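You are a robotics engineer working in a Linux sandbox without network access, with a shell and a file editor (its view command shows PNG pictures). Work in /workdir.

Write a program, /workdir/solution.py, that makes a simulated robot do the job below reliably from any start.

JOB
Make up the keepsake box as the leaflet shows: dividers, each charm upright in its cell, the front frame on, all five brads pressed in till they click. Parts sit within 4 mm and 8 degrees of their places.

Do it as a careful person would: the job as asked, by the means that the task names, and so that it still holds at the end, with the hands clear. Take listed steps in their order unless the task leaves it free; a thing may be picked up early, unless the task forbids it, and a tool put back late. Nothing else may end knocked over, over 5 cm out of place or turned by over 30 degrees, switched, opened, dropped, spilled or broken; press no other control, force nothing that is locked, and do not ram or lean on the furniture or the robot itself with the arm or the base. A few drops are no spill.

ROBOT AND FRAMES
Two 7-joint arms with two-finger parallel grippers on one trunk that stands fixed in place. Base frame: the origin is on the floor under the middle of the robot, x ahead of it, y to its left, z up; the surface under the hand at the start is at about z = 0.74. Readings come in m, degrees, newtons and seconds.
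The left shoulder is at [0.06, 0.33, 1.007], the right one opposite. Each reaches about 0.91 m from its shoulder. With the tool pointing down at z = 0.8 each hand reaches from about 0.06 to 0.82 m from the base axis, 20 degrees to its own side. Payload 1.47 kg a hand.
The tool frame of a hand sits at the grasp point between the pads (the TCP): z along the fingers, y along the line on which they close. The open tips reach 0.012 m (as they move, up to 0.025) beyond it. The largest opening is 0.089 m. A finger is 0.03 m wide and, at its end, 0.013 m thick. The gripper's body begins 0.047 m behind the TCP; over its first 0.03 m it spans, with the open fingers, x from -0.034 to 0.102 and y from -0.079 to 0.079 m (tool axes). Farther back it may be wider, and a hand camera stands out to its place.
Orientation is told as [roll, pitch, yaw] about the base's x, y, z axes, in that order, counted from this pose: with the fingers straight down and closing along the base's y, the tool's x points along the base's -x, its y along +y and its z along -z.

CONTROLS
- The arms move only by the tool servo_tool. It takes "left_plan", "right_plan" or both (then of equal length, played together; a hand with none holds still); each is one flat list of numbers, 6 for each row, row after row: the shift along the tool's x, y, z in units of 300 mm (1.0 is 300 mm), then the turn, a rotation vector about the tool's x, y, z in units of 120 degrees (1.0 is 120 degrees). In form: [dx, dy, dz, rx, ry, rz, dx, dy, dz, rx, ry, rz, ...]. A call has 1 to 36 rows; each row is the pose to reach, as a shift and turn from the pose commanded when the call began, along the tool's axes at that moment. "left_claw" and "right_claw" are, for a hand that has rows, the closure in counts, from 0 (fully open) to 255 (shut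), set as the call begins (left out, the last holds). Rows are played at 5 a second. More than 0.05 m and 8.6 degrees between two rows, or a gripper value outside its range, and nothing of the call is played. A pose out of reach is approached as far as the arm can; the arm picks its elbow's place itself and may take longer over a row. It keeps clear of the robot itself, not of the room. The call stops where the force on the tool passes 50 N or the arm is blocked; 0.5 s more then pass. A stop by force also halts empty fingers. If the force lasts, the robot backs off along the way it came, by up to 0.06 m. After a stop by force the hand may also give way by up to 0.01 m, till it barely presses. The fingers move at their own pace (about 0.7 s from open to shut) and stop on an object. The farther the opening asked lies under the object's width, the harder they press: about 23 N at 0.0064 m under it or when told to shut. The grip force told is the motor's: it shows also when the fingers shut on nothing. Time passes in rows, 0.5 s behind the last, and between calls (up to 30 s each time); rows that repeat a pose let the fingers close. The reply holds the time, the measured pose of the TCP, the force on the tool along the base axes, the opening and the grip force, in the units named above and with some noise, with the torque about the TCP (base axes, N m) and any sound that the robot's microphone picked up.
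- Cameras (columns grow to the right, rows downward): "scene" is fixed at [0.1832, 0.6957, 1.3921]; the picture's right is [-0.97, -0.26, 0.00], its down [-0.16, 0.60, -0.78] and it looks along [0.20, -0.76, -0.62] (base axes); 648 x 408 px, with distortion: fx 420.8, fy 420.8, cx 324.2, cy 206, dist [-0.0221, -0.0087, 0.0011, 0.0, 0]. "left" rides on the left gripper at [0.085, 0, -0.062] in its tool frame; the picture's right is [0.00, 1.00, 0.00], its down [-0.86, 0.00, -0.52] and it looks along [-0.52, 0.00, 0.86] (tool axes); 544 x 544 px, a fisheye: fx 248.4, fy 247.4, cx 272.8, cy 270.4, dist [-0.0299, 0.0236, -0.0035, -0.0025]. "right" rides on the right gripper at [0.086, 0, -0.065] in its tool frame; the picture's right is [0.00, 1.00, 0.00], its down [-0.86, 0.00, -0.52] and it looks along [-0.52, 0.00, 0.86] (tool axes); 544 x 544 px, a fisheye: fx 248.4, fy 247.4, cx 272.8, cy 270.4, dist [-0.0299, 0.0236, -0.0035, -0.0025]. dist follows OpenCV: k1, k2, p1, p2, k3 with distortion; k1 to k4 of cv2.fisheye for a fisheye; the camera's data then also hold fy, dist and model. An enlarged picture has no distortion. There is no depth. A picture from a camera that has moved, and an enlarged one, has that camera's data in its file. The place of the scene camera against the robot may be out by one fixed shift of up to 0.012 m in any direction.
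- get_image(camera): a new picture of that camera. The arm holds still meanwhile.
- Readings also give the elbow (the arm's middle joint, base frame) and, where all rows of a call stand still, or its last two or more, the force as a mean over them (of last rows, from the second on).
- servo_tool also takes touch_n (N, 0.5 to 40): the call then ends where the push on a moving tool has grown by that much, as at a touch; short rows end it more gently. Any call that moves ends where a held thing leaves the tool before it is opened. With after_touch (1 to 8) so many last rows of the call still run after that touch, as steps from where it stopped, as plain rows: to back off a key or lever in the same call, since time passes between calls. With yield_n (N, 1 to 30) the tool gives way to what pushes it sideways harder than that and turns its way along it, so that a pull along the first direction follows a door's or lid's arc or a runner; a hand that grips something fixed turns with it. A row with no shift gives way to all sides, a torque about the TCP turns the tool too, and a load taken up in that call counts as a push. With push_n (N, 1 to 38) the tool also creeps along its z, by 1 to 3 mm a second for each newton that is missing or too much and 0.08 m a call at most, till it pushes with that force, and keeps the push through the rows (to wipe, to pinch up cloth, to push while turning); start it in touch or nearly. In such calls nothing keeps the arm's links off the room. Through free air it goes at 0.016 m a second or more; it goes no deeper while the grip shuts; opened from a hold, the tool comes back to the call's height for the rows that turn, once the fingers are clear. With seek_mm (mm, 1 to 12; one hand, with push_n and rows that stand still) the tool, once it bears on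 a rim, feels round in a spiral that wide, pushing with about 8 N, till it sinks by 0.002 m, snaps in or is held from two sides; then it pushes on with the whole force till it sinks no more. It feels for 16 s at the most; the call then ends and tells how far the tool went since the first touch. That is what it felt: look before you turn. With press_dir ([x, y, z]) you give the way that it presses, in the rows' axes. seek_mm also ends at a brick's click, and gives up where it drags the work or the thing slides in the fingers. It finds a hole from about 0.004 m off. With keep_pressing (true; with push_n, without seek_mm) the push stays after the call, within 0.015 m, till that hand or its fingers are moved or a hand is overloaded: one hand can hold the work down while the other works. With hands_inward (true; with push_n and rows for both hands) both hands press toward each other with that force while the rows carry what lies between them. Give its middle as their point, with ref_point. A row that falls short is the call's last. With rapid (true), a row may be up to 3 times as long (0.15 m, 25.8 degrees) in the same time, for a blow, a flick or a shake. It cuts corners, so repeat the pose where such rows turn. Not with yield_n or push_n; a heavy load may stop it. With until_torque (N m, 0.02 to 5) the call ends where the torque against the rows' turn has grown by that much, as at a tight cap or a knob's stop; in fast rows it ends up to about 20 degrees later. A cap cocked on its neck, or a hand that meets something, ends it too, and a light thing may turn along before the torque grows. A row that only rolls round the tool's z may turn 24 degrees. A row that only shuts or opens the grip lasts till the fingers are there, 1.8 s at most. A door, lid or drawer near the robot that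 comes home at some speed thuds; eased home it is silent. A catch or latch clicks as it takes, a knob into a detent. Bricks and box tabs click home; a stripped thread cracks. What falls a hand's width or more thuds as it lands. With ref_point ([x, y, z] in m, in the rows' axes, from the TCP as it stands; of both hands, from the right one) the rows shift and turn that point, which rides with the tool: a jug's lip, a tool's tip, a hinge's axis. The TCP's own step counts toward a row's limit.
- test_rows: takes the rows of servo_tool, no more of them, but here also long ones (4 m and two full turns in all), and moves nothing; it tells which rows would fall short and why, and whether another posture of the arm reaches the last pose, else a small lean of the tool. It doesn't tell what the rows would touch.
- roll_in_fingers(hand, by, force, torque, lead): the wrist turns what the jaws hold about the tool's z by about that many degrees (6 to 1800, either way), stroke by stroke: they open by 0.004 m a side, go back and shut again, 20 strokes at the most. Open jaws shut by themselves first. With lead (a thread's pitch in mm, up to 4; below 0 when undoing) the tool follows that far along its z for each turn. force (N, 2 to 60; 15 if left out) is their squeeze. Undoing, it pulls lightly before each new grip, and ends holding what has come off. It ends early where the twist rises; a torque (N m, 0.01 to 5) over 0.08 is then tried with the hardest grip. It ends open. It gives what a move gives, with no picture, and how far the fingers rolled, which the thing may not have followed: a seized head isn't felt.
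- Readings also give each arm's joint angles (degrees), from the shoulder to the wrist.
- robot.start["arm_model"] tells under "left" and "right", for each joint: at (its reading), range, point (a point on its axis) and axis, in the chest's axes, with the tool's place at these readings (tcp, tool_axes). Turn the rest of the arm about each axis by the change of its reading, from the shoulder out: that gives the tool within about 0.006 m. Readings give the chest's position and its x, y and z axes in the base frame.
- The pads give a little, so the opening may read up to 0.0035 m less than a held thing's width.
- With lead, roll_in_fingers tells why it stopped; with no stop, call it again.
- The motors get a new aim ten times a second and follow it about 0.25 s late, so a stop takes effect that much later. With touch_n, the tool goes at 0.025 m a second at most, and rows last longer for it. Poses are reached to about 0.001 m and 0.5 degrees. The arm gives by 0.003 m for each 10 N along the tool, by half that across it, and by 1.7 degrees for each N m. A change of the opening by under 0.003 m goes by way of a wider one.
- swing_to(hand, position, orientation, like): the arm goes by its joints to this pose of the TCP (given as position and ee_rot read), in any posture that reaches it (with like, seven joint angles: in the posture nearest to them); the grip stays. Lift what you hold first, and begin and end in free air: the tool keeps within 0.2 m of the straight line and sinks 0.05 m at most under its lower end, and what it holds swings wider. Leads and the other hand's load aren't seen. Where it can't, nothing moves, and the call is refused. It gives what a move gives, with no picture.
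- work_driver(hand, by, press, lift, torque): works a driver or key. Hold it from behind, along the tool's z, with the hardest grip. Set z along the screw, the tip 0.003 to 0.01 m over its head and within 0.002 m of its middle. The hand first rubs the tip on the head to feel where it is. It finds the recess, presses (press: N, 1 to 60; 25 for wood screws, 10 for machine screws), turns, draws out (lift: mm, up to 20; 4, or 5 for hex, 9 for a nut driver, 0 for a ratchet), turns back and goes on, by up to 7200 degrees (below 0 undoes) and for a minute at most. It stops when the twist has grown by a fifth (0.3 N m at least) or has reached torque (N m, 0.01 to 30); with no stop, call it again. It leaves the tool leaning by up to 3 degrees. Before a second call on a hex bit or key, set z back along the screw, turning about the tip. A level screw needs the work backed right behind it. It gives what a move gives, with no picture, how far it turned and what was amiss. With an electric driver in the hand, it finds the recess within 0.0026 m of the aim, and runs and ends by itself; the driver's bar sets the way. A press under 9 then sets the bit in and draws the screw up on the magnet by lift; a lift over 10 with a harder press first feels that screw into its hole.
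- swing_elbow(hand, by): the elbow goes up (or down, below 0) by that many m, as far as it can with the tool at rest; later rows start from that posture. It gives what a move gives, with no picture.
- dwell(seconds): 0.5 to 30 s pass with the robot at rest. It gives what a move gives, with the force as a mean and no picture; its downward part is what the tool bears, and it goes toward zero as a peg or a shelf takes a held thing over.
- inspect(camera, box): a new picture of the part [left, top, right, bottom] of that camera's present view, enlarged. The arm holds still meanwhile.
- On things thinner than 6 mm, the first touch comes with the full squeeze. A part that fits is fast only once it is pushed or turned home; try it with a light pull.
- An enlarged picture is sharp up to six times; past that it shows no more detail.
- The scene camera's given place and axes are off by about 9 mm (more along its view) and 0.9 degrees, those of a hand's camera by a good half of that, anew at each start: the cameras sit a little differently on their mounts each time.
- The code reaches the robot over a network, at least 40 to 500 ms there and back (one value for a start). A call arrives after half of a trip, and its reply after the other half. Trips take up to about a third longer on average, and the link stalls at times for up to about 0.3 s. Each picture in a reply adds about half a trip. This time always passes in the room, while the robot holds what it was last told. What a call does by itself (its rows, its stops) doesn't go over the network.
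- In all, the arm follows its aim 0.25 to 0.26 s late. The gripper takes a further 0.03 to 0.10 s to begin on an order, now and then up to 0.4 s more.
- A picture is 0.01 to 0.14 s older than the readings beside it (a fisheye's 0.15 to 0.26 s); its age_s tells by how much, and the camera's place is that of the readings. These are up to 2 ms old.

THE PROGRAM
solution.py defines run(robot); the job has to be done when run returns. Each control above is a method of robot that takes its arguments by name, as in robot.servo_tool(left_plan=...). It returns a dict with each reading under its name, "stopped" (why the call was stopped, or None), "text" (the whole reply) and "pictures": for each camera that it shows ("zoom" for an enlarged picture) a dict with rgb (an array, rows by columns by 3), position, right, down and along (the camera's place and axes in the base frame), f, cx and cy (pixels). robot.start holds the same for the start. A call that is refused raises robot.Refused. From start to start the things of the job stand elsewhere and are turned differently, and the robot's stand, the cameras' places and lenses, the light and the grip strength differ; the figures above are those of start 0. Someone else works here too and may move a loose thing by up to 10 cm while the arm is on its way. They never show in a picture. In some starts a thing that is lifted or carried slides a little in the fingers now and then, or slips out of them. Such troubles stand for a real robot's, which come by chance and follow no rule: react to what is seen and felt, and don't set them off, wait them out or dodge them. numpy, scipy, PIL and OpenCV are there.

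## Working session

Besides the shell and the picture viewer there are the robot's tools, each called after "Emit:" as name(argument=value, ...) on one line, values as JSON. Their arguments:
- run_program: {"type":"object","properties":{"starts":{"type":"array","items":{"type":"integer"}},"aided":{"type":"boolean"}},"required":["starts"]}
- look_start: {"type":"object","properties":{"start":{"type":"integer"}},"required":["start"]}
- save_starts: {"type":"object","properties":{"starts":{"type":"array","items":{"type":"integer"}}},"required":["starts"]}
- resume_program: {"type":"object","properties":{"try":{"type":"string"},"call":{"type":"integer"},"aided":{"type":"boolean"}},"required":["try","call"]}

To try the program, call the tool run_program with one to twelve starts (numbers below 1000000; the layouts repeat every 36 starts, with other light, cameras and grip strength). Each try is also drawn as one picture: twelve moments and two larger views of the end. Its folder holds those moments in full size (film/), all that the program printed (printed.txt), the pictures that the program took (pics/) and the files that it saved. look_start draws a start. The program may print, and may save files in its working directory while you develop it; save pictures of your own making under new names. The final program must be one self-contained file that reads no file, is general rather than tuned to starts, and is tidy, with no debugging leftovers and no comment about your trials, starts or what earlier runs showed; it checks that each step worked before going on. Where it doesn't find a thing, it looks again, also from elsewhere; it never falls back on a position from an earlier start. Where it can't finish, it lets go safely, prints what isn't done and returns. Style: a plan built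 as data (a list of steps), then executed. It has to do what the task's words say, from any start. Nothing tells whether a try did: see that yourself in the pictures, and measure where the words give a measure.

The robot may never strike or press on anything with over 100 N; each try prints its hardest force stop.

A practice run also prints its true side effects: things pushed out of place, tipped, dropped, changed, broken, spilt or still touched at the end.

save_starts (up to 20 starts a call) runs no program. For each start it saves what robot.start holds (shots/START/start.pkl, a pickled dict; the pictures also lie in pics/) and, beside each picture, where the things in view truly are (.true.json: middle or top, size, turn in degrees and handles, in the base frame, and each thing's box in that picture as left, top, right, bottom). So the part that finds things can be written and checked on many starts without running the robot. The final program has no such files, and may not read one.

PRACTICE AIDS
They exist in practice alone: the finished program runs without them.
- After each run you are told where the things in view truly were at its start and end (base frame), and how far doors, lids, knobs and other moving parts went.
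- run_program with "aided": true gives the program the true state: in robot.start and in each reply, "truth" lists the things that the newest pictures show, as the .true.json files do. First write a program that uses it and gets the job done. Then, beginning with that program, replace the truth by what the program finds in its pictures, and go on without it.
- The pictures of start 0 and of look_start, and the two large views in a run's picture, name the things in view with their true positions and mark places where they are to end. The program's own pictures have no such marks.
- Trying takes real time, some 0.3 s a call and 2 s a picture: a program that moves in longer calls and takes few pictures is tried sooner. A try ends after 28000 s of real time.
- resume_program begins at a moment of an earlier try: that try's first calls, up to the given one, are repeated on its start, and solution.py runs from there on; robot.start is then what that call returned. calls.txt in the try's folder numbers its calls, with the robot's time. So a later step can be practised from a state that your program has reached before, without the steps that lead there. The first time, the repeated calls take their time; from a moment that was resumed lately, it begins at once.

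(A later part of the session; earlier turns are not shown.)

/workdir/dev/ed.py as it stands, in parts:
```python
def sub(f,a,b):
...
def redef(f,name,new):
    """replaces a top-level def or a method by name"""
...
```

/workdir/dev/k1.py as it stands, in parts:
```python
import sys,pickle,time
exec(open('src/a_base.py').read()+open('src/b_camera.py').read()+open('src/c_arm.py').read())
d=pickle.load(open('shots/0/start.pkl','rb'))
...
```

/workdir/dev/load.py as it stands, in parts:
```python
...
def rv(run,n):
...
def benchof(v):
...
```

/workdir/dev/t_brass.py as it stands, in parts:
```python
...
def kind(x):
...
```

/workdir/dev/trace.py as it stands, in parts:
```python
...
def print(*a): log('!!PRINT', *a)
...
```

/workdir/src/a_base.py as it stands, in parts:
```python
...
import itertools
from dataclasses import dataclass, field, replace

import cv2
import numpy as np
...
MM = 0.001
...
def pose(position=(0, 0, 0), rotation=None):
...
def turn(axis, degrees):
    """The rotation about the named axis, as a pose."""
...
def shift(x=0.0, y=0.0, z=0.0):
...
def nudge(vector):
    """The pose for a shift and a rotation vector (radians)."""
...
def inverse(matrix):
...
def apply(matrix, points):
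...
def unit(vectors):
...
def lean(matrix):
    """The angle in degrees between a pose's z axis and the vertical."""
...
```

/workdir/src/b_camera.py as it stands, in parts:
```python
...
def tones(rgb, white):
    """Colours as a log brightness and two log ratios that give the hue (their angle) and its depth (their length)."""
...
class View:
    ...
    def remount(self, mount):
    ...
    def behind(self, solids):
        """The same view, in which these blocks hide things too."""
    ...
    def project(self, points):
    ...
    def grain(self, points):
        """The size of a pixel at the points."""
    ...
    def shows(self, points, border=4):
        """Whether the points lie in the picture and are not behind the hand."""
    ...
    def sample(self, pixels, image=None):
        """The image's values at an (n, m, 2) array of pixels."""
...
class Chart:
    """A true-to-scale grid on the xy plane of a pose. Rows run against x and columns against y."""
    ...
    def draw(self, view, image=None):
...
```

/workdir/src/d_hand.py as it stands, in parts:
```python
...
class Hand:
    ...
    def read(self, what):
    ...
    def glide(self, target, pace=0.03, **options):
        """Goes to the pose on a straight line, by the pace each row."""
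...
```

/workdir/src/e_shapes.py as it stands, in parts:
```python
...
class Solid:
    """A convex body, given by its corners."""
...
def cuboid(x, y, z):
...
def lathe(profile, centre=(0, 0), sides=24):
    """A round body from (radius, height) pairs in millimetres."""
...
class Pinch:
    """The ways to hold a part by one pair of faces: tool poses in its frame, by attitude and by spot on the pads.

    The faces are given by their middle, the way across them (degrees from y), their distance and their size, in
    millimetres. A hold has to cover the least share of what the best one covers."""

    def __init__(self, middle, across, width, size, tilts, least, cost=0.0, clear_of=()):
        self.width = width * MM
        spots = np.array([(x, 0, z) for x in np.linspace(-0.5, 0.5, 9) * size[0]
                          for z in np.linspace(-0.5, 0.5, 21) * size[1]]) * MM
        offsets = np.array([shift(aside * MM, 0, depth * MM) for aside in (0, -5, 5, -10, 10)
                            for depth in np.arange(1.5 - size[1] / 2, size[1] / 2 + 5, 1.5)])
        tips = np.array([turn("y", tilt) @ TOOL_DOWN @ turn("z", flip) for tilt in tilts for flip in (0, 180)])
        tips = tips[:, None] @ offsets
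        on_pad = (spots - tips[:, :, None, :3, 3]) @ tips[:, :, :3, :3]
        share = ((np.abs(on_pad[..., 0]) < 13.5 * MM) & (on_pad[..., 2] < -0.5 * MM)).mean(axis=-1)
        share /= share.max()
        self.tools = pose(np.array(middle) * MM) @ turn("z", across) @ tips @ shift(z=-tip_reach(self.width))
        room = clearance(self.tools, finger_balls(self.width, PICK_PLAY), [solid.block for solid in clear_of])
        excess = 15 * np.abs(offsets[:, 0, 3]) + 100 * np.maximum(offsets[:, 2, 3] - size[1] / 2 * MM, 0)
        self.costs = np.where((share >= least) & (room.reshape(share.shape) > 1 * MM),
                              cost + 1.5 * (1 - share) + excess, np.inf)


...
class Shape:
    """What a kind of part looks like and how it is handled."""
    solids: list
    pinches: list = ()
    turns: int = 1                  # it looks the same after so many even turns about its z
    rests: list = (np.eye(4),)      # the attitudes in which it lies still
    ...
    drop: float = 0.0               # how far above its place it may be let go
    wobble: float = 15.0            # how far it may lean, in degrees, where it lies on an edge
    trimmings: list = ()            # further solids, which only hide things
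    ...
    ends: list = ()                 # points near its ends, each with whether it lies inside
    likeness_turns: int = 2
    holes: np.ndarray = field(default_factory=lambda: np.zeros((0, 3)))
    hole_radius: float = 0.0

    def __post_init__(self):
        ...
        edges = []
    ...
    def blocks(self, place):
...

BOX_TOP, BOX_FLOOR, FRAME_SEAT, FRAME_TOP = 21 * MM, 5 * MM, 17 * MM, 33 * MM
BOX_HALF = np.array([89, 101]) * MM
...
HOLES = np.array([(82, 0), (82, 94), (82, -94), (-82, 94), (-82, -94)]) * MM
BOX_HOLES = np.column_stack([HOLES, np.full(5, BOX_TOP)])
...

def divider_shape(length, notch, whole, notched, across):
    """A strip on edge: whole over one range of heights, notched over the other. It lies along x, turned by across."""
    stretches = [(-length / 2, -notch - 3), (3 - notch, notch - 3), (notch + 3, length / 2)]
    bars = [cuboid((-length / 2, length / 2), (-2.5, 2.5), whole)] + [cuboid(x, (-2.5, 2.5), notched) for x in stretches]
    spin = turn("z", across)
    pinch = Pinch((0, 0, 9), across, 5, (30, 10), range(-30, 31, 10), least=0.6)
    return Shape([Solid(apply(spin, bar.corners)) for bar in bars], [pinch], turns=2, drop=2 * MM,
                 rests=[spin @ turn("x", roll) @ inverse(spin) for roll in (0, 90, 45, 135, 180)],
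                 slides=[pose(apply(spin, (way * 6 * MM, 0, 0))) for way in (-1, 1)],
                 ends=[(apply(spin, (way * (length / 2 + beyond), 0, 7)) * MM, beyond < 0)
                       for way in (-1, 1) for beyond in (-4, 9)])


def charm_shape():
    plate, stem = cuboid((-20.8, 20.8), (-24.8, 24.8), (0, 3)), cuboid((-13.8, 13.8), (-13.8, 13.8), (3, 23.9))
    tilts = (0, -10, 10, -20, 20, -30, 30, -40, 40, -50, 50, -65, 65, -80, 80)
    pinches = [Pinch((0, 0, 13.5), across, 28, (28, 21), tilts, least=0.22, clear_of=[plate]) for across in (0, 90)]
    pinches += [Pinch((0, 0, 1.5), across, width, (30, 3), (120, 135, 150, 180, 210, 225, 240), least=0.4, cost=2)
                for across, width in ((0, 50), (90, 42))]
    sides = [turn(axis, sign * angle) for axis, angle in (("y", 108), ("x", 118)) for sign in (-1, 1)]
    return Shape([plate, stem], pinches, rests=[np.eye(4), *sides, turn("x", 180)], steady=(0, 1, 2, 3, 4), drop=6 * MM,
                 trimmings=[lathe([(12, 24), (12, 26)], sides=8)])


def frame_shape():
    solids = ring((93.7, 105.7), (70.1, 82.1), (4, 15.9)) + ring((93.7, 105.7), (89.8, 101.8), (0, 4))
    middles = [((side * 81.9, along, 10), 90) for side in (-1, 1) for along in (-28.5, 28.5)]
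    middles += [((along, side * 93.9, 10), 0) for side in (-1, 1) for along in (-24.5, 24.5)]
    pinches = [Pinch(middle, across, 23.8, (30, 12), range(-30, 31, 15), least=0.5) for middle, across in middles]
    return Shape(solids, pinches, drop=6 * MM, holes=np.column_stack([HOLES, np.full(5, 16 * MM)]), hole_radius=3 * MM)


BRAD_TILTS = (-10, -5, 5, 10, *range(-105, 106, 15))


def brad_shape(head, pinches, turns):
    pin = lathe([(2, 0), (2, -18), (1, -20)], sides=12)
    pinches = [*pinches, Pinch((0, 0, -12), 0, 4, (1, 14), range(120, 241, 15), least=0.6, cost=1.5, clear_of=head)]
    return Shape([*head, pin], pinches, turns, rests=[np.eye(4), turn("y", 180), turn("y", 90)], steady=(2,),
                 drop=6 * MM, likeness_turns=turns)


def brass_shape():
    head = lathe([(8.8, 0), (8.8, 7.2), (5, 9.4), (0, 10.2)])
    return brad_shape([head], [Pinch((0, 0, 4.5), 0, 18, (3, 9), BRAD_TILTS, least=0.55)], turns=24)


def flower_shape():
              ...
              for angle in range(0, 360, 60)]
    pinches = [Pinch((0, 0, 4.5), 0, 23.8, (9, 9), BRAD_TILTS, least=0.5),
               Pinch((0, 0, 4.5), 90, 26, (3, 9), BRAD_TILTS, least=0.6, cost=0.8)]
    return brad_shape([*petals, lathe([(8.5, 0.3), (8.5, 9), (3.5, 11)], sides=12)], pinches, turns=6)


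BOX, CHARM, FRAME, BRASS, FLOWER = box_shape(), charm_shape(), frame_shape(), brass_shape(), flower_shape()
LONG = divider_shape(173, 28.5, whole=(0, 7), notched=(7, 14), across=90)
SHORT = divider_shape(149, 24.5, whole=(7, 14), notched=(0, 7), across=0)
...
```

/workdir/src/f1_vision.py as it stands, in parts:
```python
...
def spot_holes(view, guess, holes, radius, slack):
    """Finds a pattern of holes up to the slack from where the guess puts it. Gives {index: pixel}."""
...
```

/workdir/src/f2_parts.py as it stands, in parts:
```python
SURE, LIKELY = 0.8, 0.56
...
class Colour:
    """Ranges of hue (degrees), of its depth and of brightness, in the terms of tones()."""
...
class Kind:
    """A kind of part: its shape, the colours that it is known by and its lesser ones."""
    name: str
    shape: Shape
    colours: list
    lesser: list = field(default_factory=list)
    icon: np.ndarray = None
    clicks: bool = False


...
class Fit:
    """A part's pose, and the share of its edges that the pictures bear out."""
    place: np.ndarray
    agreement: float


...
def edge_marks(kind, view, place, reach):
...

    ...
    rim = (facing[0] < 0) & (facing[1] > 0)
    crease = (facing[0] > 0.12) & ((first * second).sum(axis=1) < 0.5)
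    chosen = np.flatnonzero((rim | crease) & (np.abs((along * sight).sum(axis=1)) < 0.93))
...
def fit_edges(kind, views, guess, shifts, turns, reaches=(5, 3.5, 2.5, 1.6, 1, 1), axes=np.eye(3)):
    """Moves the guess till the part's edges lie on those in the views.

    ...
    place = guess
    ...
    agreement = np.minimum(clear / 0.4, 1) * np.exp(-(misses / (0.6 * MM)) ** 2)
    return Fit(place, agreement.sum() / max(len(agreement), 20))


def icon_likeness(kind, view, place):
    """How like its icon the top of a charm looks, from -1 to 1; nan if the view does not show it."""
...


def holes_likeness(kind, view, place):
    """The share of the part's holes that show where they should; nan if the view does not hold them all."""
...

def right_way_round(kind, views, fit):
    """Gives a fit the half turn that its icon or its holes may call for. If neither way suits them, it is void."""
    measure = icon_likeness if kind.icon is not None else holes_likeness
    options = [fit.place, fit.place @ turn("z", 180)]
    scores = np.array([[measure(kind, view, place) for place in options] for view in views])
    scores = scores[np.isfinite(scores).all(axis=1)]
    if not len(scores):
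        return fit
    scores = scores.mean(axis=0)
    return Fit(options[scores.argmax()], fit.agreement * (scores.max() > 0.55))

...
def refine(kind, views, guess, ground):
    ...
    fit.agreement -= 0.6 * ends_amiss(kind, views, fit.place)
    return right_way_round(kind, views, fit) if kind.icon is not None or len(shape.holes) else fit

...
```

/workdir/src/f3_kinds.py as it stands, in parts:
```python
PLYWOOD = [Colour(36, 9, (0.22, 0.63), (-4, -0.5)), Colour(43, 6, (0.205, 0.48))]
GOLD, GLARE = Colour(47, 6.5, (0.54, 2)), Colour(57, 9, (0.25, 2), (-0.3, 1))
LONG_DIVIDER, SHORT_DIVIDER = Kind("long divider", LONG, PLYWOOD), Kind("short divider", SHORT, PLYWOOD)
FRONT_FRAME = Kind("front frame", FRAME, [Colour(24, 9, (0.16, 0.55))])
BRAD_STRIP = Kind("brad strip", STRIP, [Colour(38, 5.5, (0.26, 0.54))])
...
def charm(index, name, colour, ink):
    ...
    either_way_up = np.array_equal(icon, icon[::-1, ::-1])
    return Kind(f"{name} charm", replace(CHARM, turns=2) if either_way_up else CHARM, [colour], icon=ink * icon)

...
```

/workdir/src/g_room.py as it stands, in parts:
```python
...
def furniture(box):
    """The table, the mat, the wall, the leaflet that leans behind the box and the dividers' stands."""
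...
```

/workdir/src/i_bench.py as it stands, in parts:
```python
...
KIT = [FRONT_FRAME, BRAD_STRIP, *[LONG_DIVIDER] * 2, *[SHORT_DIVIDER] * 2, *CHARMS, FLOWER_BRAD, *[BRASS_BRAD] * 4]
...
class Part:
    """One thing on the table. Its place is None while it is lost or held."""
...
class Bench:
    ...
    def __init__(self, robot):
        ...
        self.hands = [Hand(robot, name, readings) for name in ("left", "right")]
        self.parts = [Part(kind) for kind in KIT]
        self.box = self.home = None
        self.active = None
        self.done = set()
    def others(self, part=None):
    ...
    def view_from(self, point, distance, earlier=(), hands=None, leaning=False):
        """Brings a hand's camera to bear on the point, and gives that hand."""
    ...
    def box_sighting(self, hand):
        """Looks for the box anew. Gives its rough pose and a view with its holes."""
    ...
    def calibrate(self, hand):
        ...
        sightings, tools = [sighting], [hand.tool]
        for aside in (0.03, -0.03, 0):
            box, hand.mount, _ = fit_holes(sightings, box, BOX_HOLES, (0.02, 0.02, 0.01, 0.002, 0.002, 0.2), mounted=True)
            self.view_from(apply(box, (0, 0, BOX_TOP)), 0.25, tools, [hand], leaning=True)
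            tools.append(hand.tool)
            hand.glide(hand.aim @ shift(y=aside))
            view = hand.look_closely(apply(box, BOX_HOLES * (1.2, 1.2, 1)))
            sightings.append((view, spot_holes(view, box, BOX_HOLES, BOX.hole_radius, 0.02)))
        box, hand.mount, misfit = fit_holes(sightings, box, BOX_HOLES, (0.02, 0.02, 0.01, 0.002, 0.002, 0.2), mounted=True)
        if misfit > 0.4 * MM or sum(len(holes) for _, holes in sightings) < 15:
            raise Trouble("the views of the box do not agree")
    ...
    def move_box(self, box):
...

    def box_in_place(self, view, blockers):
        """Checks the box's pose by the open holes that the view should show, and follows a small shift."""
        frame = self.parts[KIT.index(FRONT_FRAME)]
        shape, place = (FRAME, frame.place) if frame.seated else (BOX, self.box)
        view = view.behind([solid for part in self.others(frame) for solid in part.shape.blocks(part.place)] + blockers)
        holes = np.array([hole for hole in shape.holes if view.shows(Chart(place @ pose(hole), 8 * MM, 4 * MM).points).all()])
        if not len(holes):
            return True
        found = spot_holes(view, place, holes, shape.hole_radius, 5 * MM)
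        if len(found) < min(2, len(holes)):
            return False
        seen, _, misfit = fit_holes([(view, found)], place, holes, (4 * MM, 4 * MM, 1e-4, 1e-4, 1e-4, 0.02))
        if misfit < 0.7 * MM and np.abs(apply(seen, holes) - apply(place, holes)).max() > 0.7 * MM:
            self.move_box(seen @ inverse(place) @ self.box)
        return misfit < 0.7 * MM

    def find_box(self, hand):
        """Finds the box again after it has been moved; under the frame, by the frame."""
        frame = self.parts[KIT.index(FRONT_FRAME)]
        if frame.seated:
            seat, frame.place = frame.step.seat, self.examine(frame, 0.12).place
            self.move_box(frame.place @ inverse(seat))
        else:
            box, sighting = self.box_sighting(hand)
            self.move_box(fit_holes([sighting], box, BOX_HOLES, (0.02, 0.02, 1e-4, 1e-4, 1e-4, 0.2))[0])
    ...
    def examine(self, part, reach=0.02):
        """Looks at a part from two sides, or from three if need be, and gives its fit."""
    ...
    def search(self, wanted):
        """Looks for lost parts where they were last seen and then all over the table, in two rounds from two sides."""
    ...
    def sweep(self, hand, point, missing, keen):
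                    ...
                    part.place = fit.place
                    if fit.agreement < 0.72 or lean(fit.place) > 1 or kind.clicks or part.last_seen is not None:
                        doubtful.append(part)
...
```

View /workdir/view/a.png

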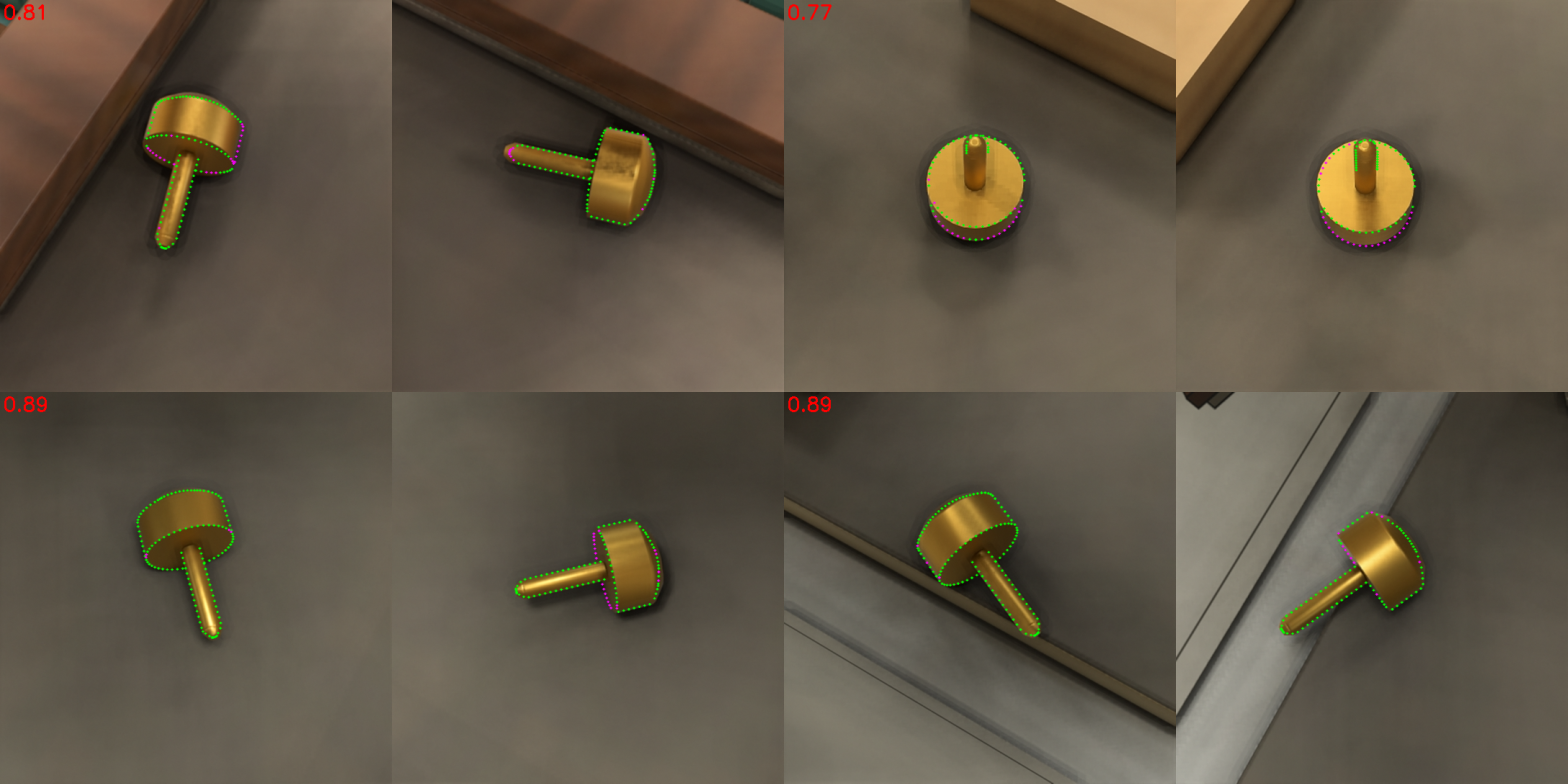

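```bash
cd /workdir; cp -r src src_v1; python3 - <<'E'
exec(open('/workdir/dev/ed.py').read())
# ---- calibration
redef('f1_vision.py','fit_holes','''def hole_misses(view, found, points):
    """How far, in metres across the line of sight, the holes found as {index: pixel} lie from their points."""
    return np.ravel([(view.project(points[index]) - pixel) * view.grain(points[[index]]) for index, pixel in found.items()])


def fit_poses(misses, doubts, noise):
    """The small changes of pose, one for each row of doubts, that make the misses least; and the typical miss left."""
    doubts = np.array(doubts)

    def changes(values):
        return [nudge(row) for row in values.reshape(doubts.shape) * doubts]

    def misfit(values):
        return np.concatenate([misses(*changes(values)) / noise, values])

    rough = least_squares(misfit, np.zeros(doubts.size)).x
    best = changes(least_squares(misfit, rough, loss="cauchy", f_scale=3).x)
    return best, np.percentile(np.abs(misses(*best)), 75)


def fit_holes(view, found, guess, holes, doubt):
    """The level pose of a pattern of holes that is in doubt by so many metres, and the typical miss."""
    (change,), miss = fit_poses(lambda change: hole_misses(view, found, apply(guess @ change, holes)),
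                                [(doubt, doubt, 1e-4, 1e-4, 1e-4, 6 * doubt)], 0.15 * MM)
    return guess @ change, miss


def fit_mount(sightings, box):
    """The box's pose, the camera's mount and the typical miss, from (view, holes found) pairs.

    Each view also has the noise of the arm's readings allowed for."""
    mount = sightings[0][0].mount

    def misses(box_change, mount_change, *noises):
        for (view, _), noise in zip(sightings, noises):
            view.remount(noise @ mount @ mount_change)
        return np.concatenate([hole_misses(view, found, apply(box @ box_change, BOX_HOLES)) for view, found in sightings])

    doubts = [(0.02, 0.02, 0.01, 0.002, 0.002, 0.2), (0.012,) * 3 + (0.02,) * 3]
    changes, miss = fit_poses(misses, doubts + [(0.15 * MM,) * 3 + (0.001,) * 3] * len(sightings), 0.05 * MM)
    return box @ changes[0], mount @ changes[1], miss
''')
sub('i_bench.py','''        for aside in (0.03, -0.03, 0):
            box, hand.mount, _ = fit_holes(sightings, box, BOX_HOLES, (0.02, 0.02, 0.01, 0.002, 0.002, 0.2), mounted=True)
            self.view_from(apply(box, (0, 0, BOX_TOP)), 0.25, tools, [hand], leaning=True)
            tools.append(hand.tool)
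            hand.glide(hand.aim @ shift(y=aside))
''','''        for aside in (0.04, -0.04, 0):
            box, hand.mount, _ = fit_mount(sightings, box)
            self.view_from(apply(box, (0, aside, BOX_TOP)), 0.25, tools, [hand], leaning=True)
            tools.append(hand.tool)
''')
sub('i_bench.py','''        box, hand.mount, misfit = fit_holes(sightings, box, BOX_HOLES, (0.02, 0.02, 0.01, 0.002, 0.002, 0.2), mounted=True)
        if misfit > 0.4 * MM or sum(len(holes) for _, holes in sightings) < 15:''','''        box, hand.mount, miss = fit_mount(sightings, box)
        if miss > 0.15 * MM or sum(len(holes) for _, holes in sightings) < 15:''')
redef('i_bench.py','box_in_place','''    def box_in_place(self, view, blockers):
        """Checks the box's pose by its open holes, and by the frame once that is on; follows a small shift."""
        frame = self.frame
        view = view.behind([solid for part in self.others(frame) for solid in part.shape.blocks(part.place)] + blockers)
        shape, place, slack = BOX, self.box, 6 * MM
        if frame.seated:
            fit = fit_edges(FRONT_FRAME, [view], frame.place, (4, 4, 0.1), (0.05, 0.05, 2))
            if fit.agreement < LIKELY:
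                return False
            shape, place, slack = FRAME, fit.place, 2 * MM
        holes = np.array([hole for hole in shape.holes if view.shows(Chart(place @ pose(hole), 8 * MM, 4 * MM).points).all()])
        found = spot_holes(view, place, holes, shape.hole_radius, slack) if len(holes) else {}
        seen, miss = fit_holes(view, found, place, holes, slack / 2) if found else (place, 0.0)
        if miss > 0.7 * MM or len(found) < 2 and not frame.seated:
            return False
        self.move_box(seen @ inverse(frame.step.seat) if frame.seated else seen)
        return True
''')
redef('i_bench.py','find_box','''    def find_box(self, hand):
        """Finds the box again after it has been moved; under the frame, by the frame."""
        if self.frame.seated:
            self.move_box(self.examine(self.frame, 0.1).place @ inverse(self.frame.step.seat))
        else:
            box, (view, found) = self.box_sighting(hand)
            self.move_box(fit_holes(view, found, box, BOX_HOLES, 0.02)[0])
''')
sub('i_bench.py','''        self.parts = [Part(kind) for kind in KIT]
''','''        self.parts = [Part(kind) for kind in KIT]
        self.frame = self.parts[KIT.index(FRONT_FRAME)]
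''')
# ---- shapes
redef('e_shapes.py','divider_shape','''def divider_shape(length, notch, whole, notched, across):
    """A strip on edge: whole over one range of heights, notched over the other. It lies along x, turned by across."""
    stretches = [(-length / 2, -notch - 3), (3 - notch, notch - 3), (notch + 3, length / 2)]
    bars = [cuboid((-length / 2, length / 2), (-2.5, 2.5), whole)] + [cuboid(x, (-2.5, 2.5), notched) for x in stretches]
    spin = turn("z", across)
    pinches = [Pinch((0, 0, 9), spin, 5, (30, 10), range(-30, 31, 10), least=0.6)]
    pinches += [Pinch(apply(spin, (along, 0, 7)), spin @ turn("x", 90), 14, (30, 5), (-15, 0, 15), least=0.5)
                for along in (-length / 3, length / 3)]
    marks = [(apply(spin, (way * notch, y, 7 + z * np.sign(np.mean(heights) - 7))) * MM, heights == notched)
             for way in (-1, 1) for heights in (whole, notched) for y, z in ((-2.5, 4.5), (2.5, 4.5), (0, 7))]
    return Shape([Solid(apply(spin, bar.corners)) for bar in bars], pinches, turns=2, drop=2 * MM, slack=7 * MM,
                 rests=[spin @ turn("x", roll) @ inverse(spin) for roll in (0, 90, 45)],
                 slides=[pose(apply(spin, (way * 6 * MM, 0, 0))) for way in (-1, 1)],
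                 ends=[(apply(spin, (way * (length / 2 + beyond), 0, 7)) * MM, beyond < 0)
                       for way in (-1, 1) for beyond in (-4, 9)],
                 flip=shift(z=14 * MM) @ spin @ turn("x", 180) @ inverse(spin), notches=marks)
''')
sub('e_shapes.py','''    The faces are given by their middle, the way across them (degrees from y), their distance and their size, in
    millimetres. A hold has to cover the least share of what the best one covers."""''','''    The faces are given by their middle, a turn whose y runs across them, their distance and their size, in
    millimetres. A hold has to cover the least share of what the best one covers."""''')
sub('e_shapes.py','''pose(np.array(middle) * MM) @ turn("z", across) @ tips''','''pose(np.array(middle) * MM) @ across @ tips''')
sub('e_shapes.py','''    wobble: float = 15.0 ''','''    slack: float = 2 * MM           # how far short of its place it has passed all that it could catch on
    wobble: float = 15.0 ''')
sub('e_shapes.py','''    likeness_turns: int = 2
''','''    flip: np.ndarray = None         # a half turn after which only its markings tell a difference
    notches: list = ()              # points on its faces, each with whether a notch is cut there
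    likeness_turns: int = 2
''')
sub('e_shapes.py','''    pinches = [Pinch((0, 0, 13.5), across, 28, (28, 21), tilts, least=0.22, clear_of=[plate]) for across in (0, 90)]
    pinches += [Pinch((0, 0, 1.5), across, width, (30, 3), (120, 135, 150, 180, 210, 225, 240), least=0.4, cost=2)
                for across, width in ((0, 50), (90, 42))]''','''    pinches = [Pinch((0, 0, 13.5), across, 28, (28, 21), tilts, least=0.22, clear_of=[plate]) for across in (BY_Y, BY_X)]
    pinches += [Pinch((0, 0, 1.5), across, width, (30, 3), (120, 135, 150, 180, 210, 225, 240), least=0.4, cost=2)
                for across, width in ((BY_Y, 50), (BY_X, 42))]''')
sub('e_shapes.py','''drop=6 * MM,
                 trimmings=[lathe([(12, 24), (12, 26)], sides=8)])''','''drop=6 * MM,
                 slack=7 * MM, flip=turn("z", 180), trimmings=[lathe([(12, 24), (12, 26)], sides=8)])''')
sub('e_shapes.py','''along, 10), 90) for side''','''along, 10), BY_X) for side''')
sub('e_shapes.py','''93.9, 10), 0) for side''','''93.9, 10), BY_Y) for side''')
sub('e_shapes.py','''    return Shape(solids, pinches, drop=6 * MM, holes=np.column_stack([HOLES, np.full(5, 16 * MM)]), hole_radius=3 * MM)''','''    return Shape(solids, pinches, drop=6 * MM, flip=turn("z", 180),
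                 holes=np.column_stack([HOLES, np.full(5, 16 * MM)]), hole_radius=3 * MM)''')
sub('e_shapes.py','''BOX_TOP, BOX_FLOOR, FRAME_SEAT, FRAME_TOP = 21 * MM, 5 * MM, 17 * MM, 33 * MM''','''BY_Y, BY_X = turn("z", 0), turn("z", 90)
BOX_TOP, BOX_FLOOR, FRAME_SEAT, BRAD_SEAT = 21 * MM, 5 * MM, 17 * MM, 34 * MM''')
s=open('src/k_job.py').read().replace('FRAME_TOP','BRAD_SEAT'); open('src/k_job.py','w').write(s)
sub('e_shapes.py','range(-105, 106, 15))','range(-165, 181, 15))')
redef('e_shapes.py','brad_shape','''def brad_shape(head, pinches, turns):
    pin = lathe([(1.85, 0), (1.85, -17.3), (0.6, -18.9)], sides=12)
    pinches = [*pinches, Pinch((0, 0, -12), BY_Y, 3.7, (1, 14), range(120, 241, 15), least=0.6, cost=1.5, clear_of=head)]
    return Shape([*head, pin], pinches, turns, rests=[np.eye(4), turn("x", 180), turn("x", 90)], steady=(2,),
                 drop=6 * MM, likeness_turns=turns)
''')
redef('e_shapes.py','brass_shape','''def brass_shape():
    head = lathe([(9, 0), (9, 7.9), (6.3, 9.6), (3.1, 10.7), (0, 11)])
    return brad_shape([head], [Pinch((0, 0, 4.5), BY_Y, 18, (3, 9), BRAD_TILTS, least=0.55)], turns=24)
''')
sub('e_shapes.py','''Pinch((0, 0, 4.5), 0, 23.8''','''Pinch((0, 0, 4.5), BY_Y, 23.8''')
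sub('e_shapes.py','''Pinch((0, 0, 4.5), 90, 26''','''Pinch((0, 0, 4.5), BY_X, 26''')
# ---- parts
sub('f2_parts.py','((first * second).sum(axis=1) < 0.5)','((first * second).sum(axis=1) < 0.6)')
sub('f2_parts.py','''    """A kind of part: its shape, the colours that it is known by and its lesser ones."""''','''    """A kind of part: its shape, the colours that it is known by and its lesser ones.

    Markings tells from a view how well a pose suits the part's way round. Clarity is the share of its edges that a
    good picture shows."""''')
sub('f2_parts.py','''    icon: np.ndarray = None
    clicks''','''    markings: callable = None
    clarity: float = 1.0
    clicks''')
sub('f2_parts.py','''    return Fit(place, agreement.sum() / max(len(agreement), 20))''','''    return Fit(place, agreement.sum() / max(len(agreement), 20) / kind.clarity)''')
redef('f2_parts.py','icon_likeness','''def icon_likeness(icon, shape, view, place):
    """How like its icon the top of a charm looks, from -1 to 1; nan if the view does not show it."""
    chart = Chart(place @ shift(z=25.5 * MM), 15.5 * MM, 0.25 * MM)
    if apply(inverse(place), view.eye)[2] < 0.06 or view.shows(chart.points[::6, ::6]).mean() < 0.9:
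        return np.nan
    image = cv2.blur(chart.draw(view).mean(axis=-1), (8, 8))
    return max(np.corrcoef(image[row:row + 104:8, column:column + 104:8].ravel(), icon.ravel())[0, 1]
               for row in range(6, 23, 2) for column in range(6, 23, 2))
''')
redef('f2_parts.py','holes_likeness','''def holes_likeness(shape, view, place):
    """Near 1 if the frame's lone hole shows where it should, and 0.56 if bare wood does; nan if that spot is hidden."""
    chart = Chart(place @ pose(shape.holes[0]), 6 * MM, 0.5 * MM)
    if not view.shows(chart.points[::4, ::4]).all():
        return np.nan
    image = cv2.blur(chart.draw(view).mean(axis=-1), (5, 5))
    return 0.56 + 0.44 * (1 - image[7:-7, 7:-7].min() / np.median(image))


def notch_likeness(shape, view, place):
    """Over 0.8 if a divider's faces are more broken where its notches should be than where it should be whole."""
    eye, along = apply(inverse(place), view.eye), unit(shape.slides[0][:3, 3])
    breaks = []
    for point, cut in shape.notches:
        outward = (point - shape.middle) * (1 - np.abs(along)) / (2.5 * MM, 2.5 * MM, 7 * MM)
        outward = np.where(np.abs(outward) > 0.99, outward, 0)
        row = apply(place, point + np.array([-9, -2, 0, 2, 9])[:, None] * MM * along)
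        if unit(eye - point) @ outward > 0.25 and view.shows(row).all():
            tone = tones(view.sample(view.project(row)[None])[0], view.white)
            step = np.linalg.norm(tone[1:-1, None] - tone[[0, -1]], axis=-1).min(axis=1).max()
            breaks.append((min(step, 0.3) - 0.12) * (1 if cut else -1))
    return 0.8 + np.mean(breaks) if breaks else np.nan
''')
redef('f2_parts.py','right_way_round','''def right_way_round(kind, views, fit):
    """Gives a fit the half turn that the part's markings may call for. If neither way suits them, it is void."""
    options = [fit.place, fit.place @ kind.shape.flip]
    scores = np.array([[kind.markings(kind.shape, view, place) for place in options] for view in views])
    scores = scores[np.isfinite(scores).all(axis=1)]
    if not len(scores):
        return replace(fit, checked=False)
    scores = scores.mean(axis=0)
    return Fit(options[scores.argmax()], fit.agreement * (scores.max() > 0.55))
''')
sub('f2_parts.py','''    """A part's pose, and the share of its edges that the pictures bear out."""
    place: np.ndarray
    agreement: float
''','''    """A part's pose, the share of its edges that the pictures bear out, and whether they show its way round."""
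    place: np.ndarray
    agreement: float
    checked: bool = True
''')
sub('f2_parts.py','''if kind.icon is not None or len(shape.holes) else fit''','''if kind.markings else fit''')
sub('f3_kinds.py','''LONG_DIVIDER, SHORT_DIVIDER = Kind("long divider", LONG, PLYWOOD), Kind("short divider", SHORT, PLYWOOD)
FRONT_FRAME = Kind("front frame", FRAME, [Colour(24, 9, (0.16, 0.55))])''','''LONG_DIVIDER = Kind("long divider", LONG, PLYWOOD, markings=notch_likeness)
SHORT_DIVIDER = Kind("short divider", SHORT, PLYWOOD, markings=notch_likeness)
FRONT_FRAME = Kind("front frame", FRAME, [Colour(24, 9, (0.16, 0.55))], markings=holes_likeness, clarity=0.84)''')
sub('f3_kinds.py','''    return Kind(f"{name} charm", replace(CHARM, turns=2) if either_way_up else CHARM, [colour], icon=ink * icon)''','''    shape = replace(CHARM, turns=2) if either_way_up else CHARM
    return Kind(f"{name} charm", shape, [colour], markings=partial(icon_likeness, ink * icon))''')
sub('a_base.py','''from dataclasses import dataclass, field, replace
''','''from dataclasses import dataclass, field, replace
from functools import partial
''')
sub('i_bench.py','''                    if fit.agreement < 0.72 or lean(fit.place) > 1 or kind.clicks or part.last_seen is not None:''','''                    plain = fit.agreement > 0.72 and fit.checked and lean(fit.place) < 1
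                    if not plain or kind.clicks or part.last_seen is not None:''')
E
cat > dev/t_tell.py <<'E'
exec(open('/workdir/dev/load.py').read())
import re
for run in sorted(glob.glob('runs/015_start*')):
    for l in open(run+'/log.txt'):
        m=re.search(r'=fit (long divider|short divider|front frame) v\[(.*?)\] q ([\d.]+) \((\S+) (\S+) (\S+) h(\S+) l(\S+)\)',l)
        if m and float(m[3])>0.6 and float(m[8])<1:
            k={k.name:k for k in KIT}[m[1]]; vs=[rv(run[5:],int(n)) for n in m[2].split(',')]
            box=vs[0].meta['box']; pl=box@shift(*(float(m[i])*MM for i in (4,5,6)))@turn('z',float(m[7]))
            b=benchof(vs[0]); g=[s for p in b.others() if np.linalg.norm(p.middle-apply(pl,k.shape.middle))>0.012 for s in p.shape.blocks(p.place)]+furniture(b.home)+BOX.blocks(box)
            print(run[-1],m[1],m[2],'z',m[6],[[round(float(k.markings(k.shape,v.behind(g),q)),2) for q in (pl,pl@k.shape.flip)] for v in vs])
E
python3 dev/t_tell.py
```

```text
0 front frame 13 z 0.2 [[0.96, 0.56]]
0 short divider 31 z -0.0 [[0.92, 0.68]]
0 short divider 32 z -0.0 [[0.92, 0.68]]
0 long divider 37 z 0.0 [[0.95, 0.65]]
0 long divider 38 z 0.0 [[0.95, 0.65]]
0 long divider 101, 102 z 5.8 [[0.98, 0.62], [0.94, 0.66]]
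0 long divider 106, 107 z 4.3 [[0.98, 0.62], [0.95, 0.65]]
0 short divider 121, 122 z 5.0 [[0.9, 0.7], [0.78, 0.82]]
0 short divider 131, 132 z 5.2 [[0.89, 0.71], [0.76, 0.84]]
0 short divider 136, 137 z 5.5 [[0.89, 0.71], [0.74, 0.86]]
0 short divider 141, 142 z 6.0 [[0.89, 0.71], [0.75, 0.85]]
0 front frame 196, 197 z 17.0 [[0.84, 0.56], [0.82, 0.56]]
1 front frame 13 z -0.0 [[0.94, 0.56]]
1 front frame 31 z 0.0 [[0.9, 0.56]]
1 short divider 35 z -0.0 [[0.9, 0.7]]
1 short divider 36 z -0.0 [[0.89, 0.71]]
1 long divider 43 z 0.0 [[0.98, 0.62]]
1 long divider 44 z -0.0 [[0.95, 0.65]]
1 long divider 61, 62 z 5.8 [[0.98, 0.62], [0.95, 0.65]]
1 long divider 66, 67 z 5.4 [[0.98, 0.62], [0.95, 0.65]]
1 short divider 71, 72 z 3.9 [[0.89, 0.71], [0.75, 0.85]]
1 short divider 76, 77 z 4.0 [[0.88, 0.72], [0.74, 0.86]]
1 front frame 136 z -0.9 [[0.9, 0.56]]
1 front frame 137, 138 z -0.2 [[0.9, 0.56], [0.85, 0.56]]
1 front frame 142, 143 z 16.9 [[0.88, 0.56], [0.86, 0.56]]
2 front frame 13 z -0.0 [[0.95, 0.56]]
2 short divider 34 z -0.0 [[0.92, 0.68]]
2 short divider 35 z -0.0 [[0.92, 0.68]]
2 long divider 40 z -0.0 [[0.95, 0.65]]
2 long divider 41 z -0.0 [[0.95, 0.65]]
2 long divider 60, 61 z 4.7 [[0.98, 0.62], [0.95, 0.65]]
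2 long divider 65, 66 z 5.4 [[0.98, 0.62], [0.94, 0.66]]
2 short divider 70, 71 z 6.3 [[0.89, 0.71], [0.75, 0.85]]
2 short divider 75, 76 z 6.2 [[0.89, 0.71], [0.75, 0.85]]
2 front frame 131, 132 z -0.2 [[0.9, 0.56], [0.97, 0.56]]
2 front frame 137, 138 z -0.1 [[0.89, 0.56], [0.97, 0.56]]
2 front frame 142, 143 z 16.7 [[0.84, 0.56], [0.93, 0.56]]
3 front frame 13 z -0.0 [[0.95, 0.56]]
3 short divider 31 z -0.0 [[0.9, 0.7]]
3 short divider 32 z -0.0 [[0.92, 0.68]]
3 long divider 37 z 0.0 [[0.95, 0.65]]
3 long divider 38 z 0.0 [[0.95, 0.65]]
3 long divider 57, 58 z 5.8 [[0.98, 0.62], [0.94, 0.66]]
3 long divider 62, 63 z 6.0 [[0.98, 0.62], [0.94, 0.66]]
3 short divider 67, 68 z 5.3 [[0.89, 0.71], [0.75, 0.85]]
3 short divider 72, 73 z 5.9 [[0.88, 0.72], [0.75, 0.85]]
3 front frame 125, 126 z 17.0 [[0.85, 0.56], [0.82, 0.56]]
3 front frame 130, 131 z 16.9 [[0.87, 0.56], [0.74, 0.56]]
4 front frame 13 z -0.1 [[0.96, 0.56]]
4 short divider 31 z -0.0 [[0.9, 0.7]]
4 short divider 32 z -0.0 [[0.91, 0.69]]
4 long divider 37 z -0.0 [[0.96, 0.64]]
4 long divider 38 z -0.0 [[0.95, 0.65]]
4 long divider 67, 68 z 5.7 [[0.94, 0.66], [0.98, 0.62]]
5 front frame 13 z -0.0 [[0.56, 0.97]]
5 short divider 31 z -0.0 [[0.9, 0.7]]
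5 short divider 32 z -0.0 [[0.89, 0.71]]
5 long divider 37 z 0.0 [[0.96, 0.64]]
5 long divider 38 z -0.0 [[0.94, 0.66]]
5 long divider 63, 64 z 4.8 [[0.98, 0.62], [0.94, 0.66]]
5 long divider 68, 69 z 5.4 [[0.98, 0.62], [0.95, 0.65]]
5 short divider 73, 74 z 7.4 [[0.89, 0.71], [0.75, 0.85]]
5 short divider 80, 81 z 5.8 [[0.89, 0.71], [0.76, 0.84]]
5 front frame 134, 135 z 17.0 [[0.88, 0.55], [0.93, 0.56]]
5 front frame 139, 140 z 16.7 [[0.86, 0.56], [0.75, 0.56]]
```

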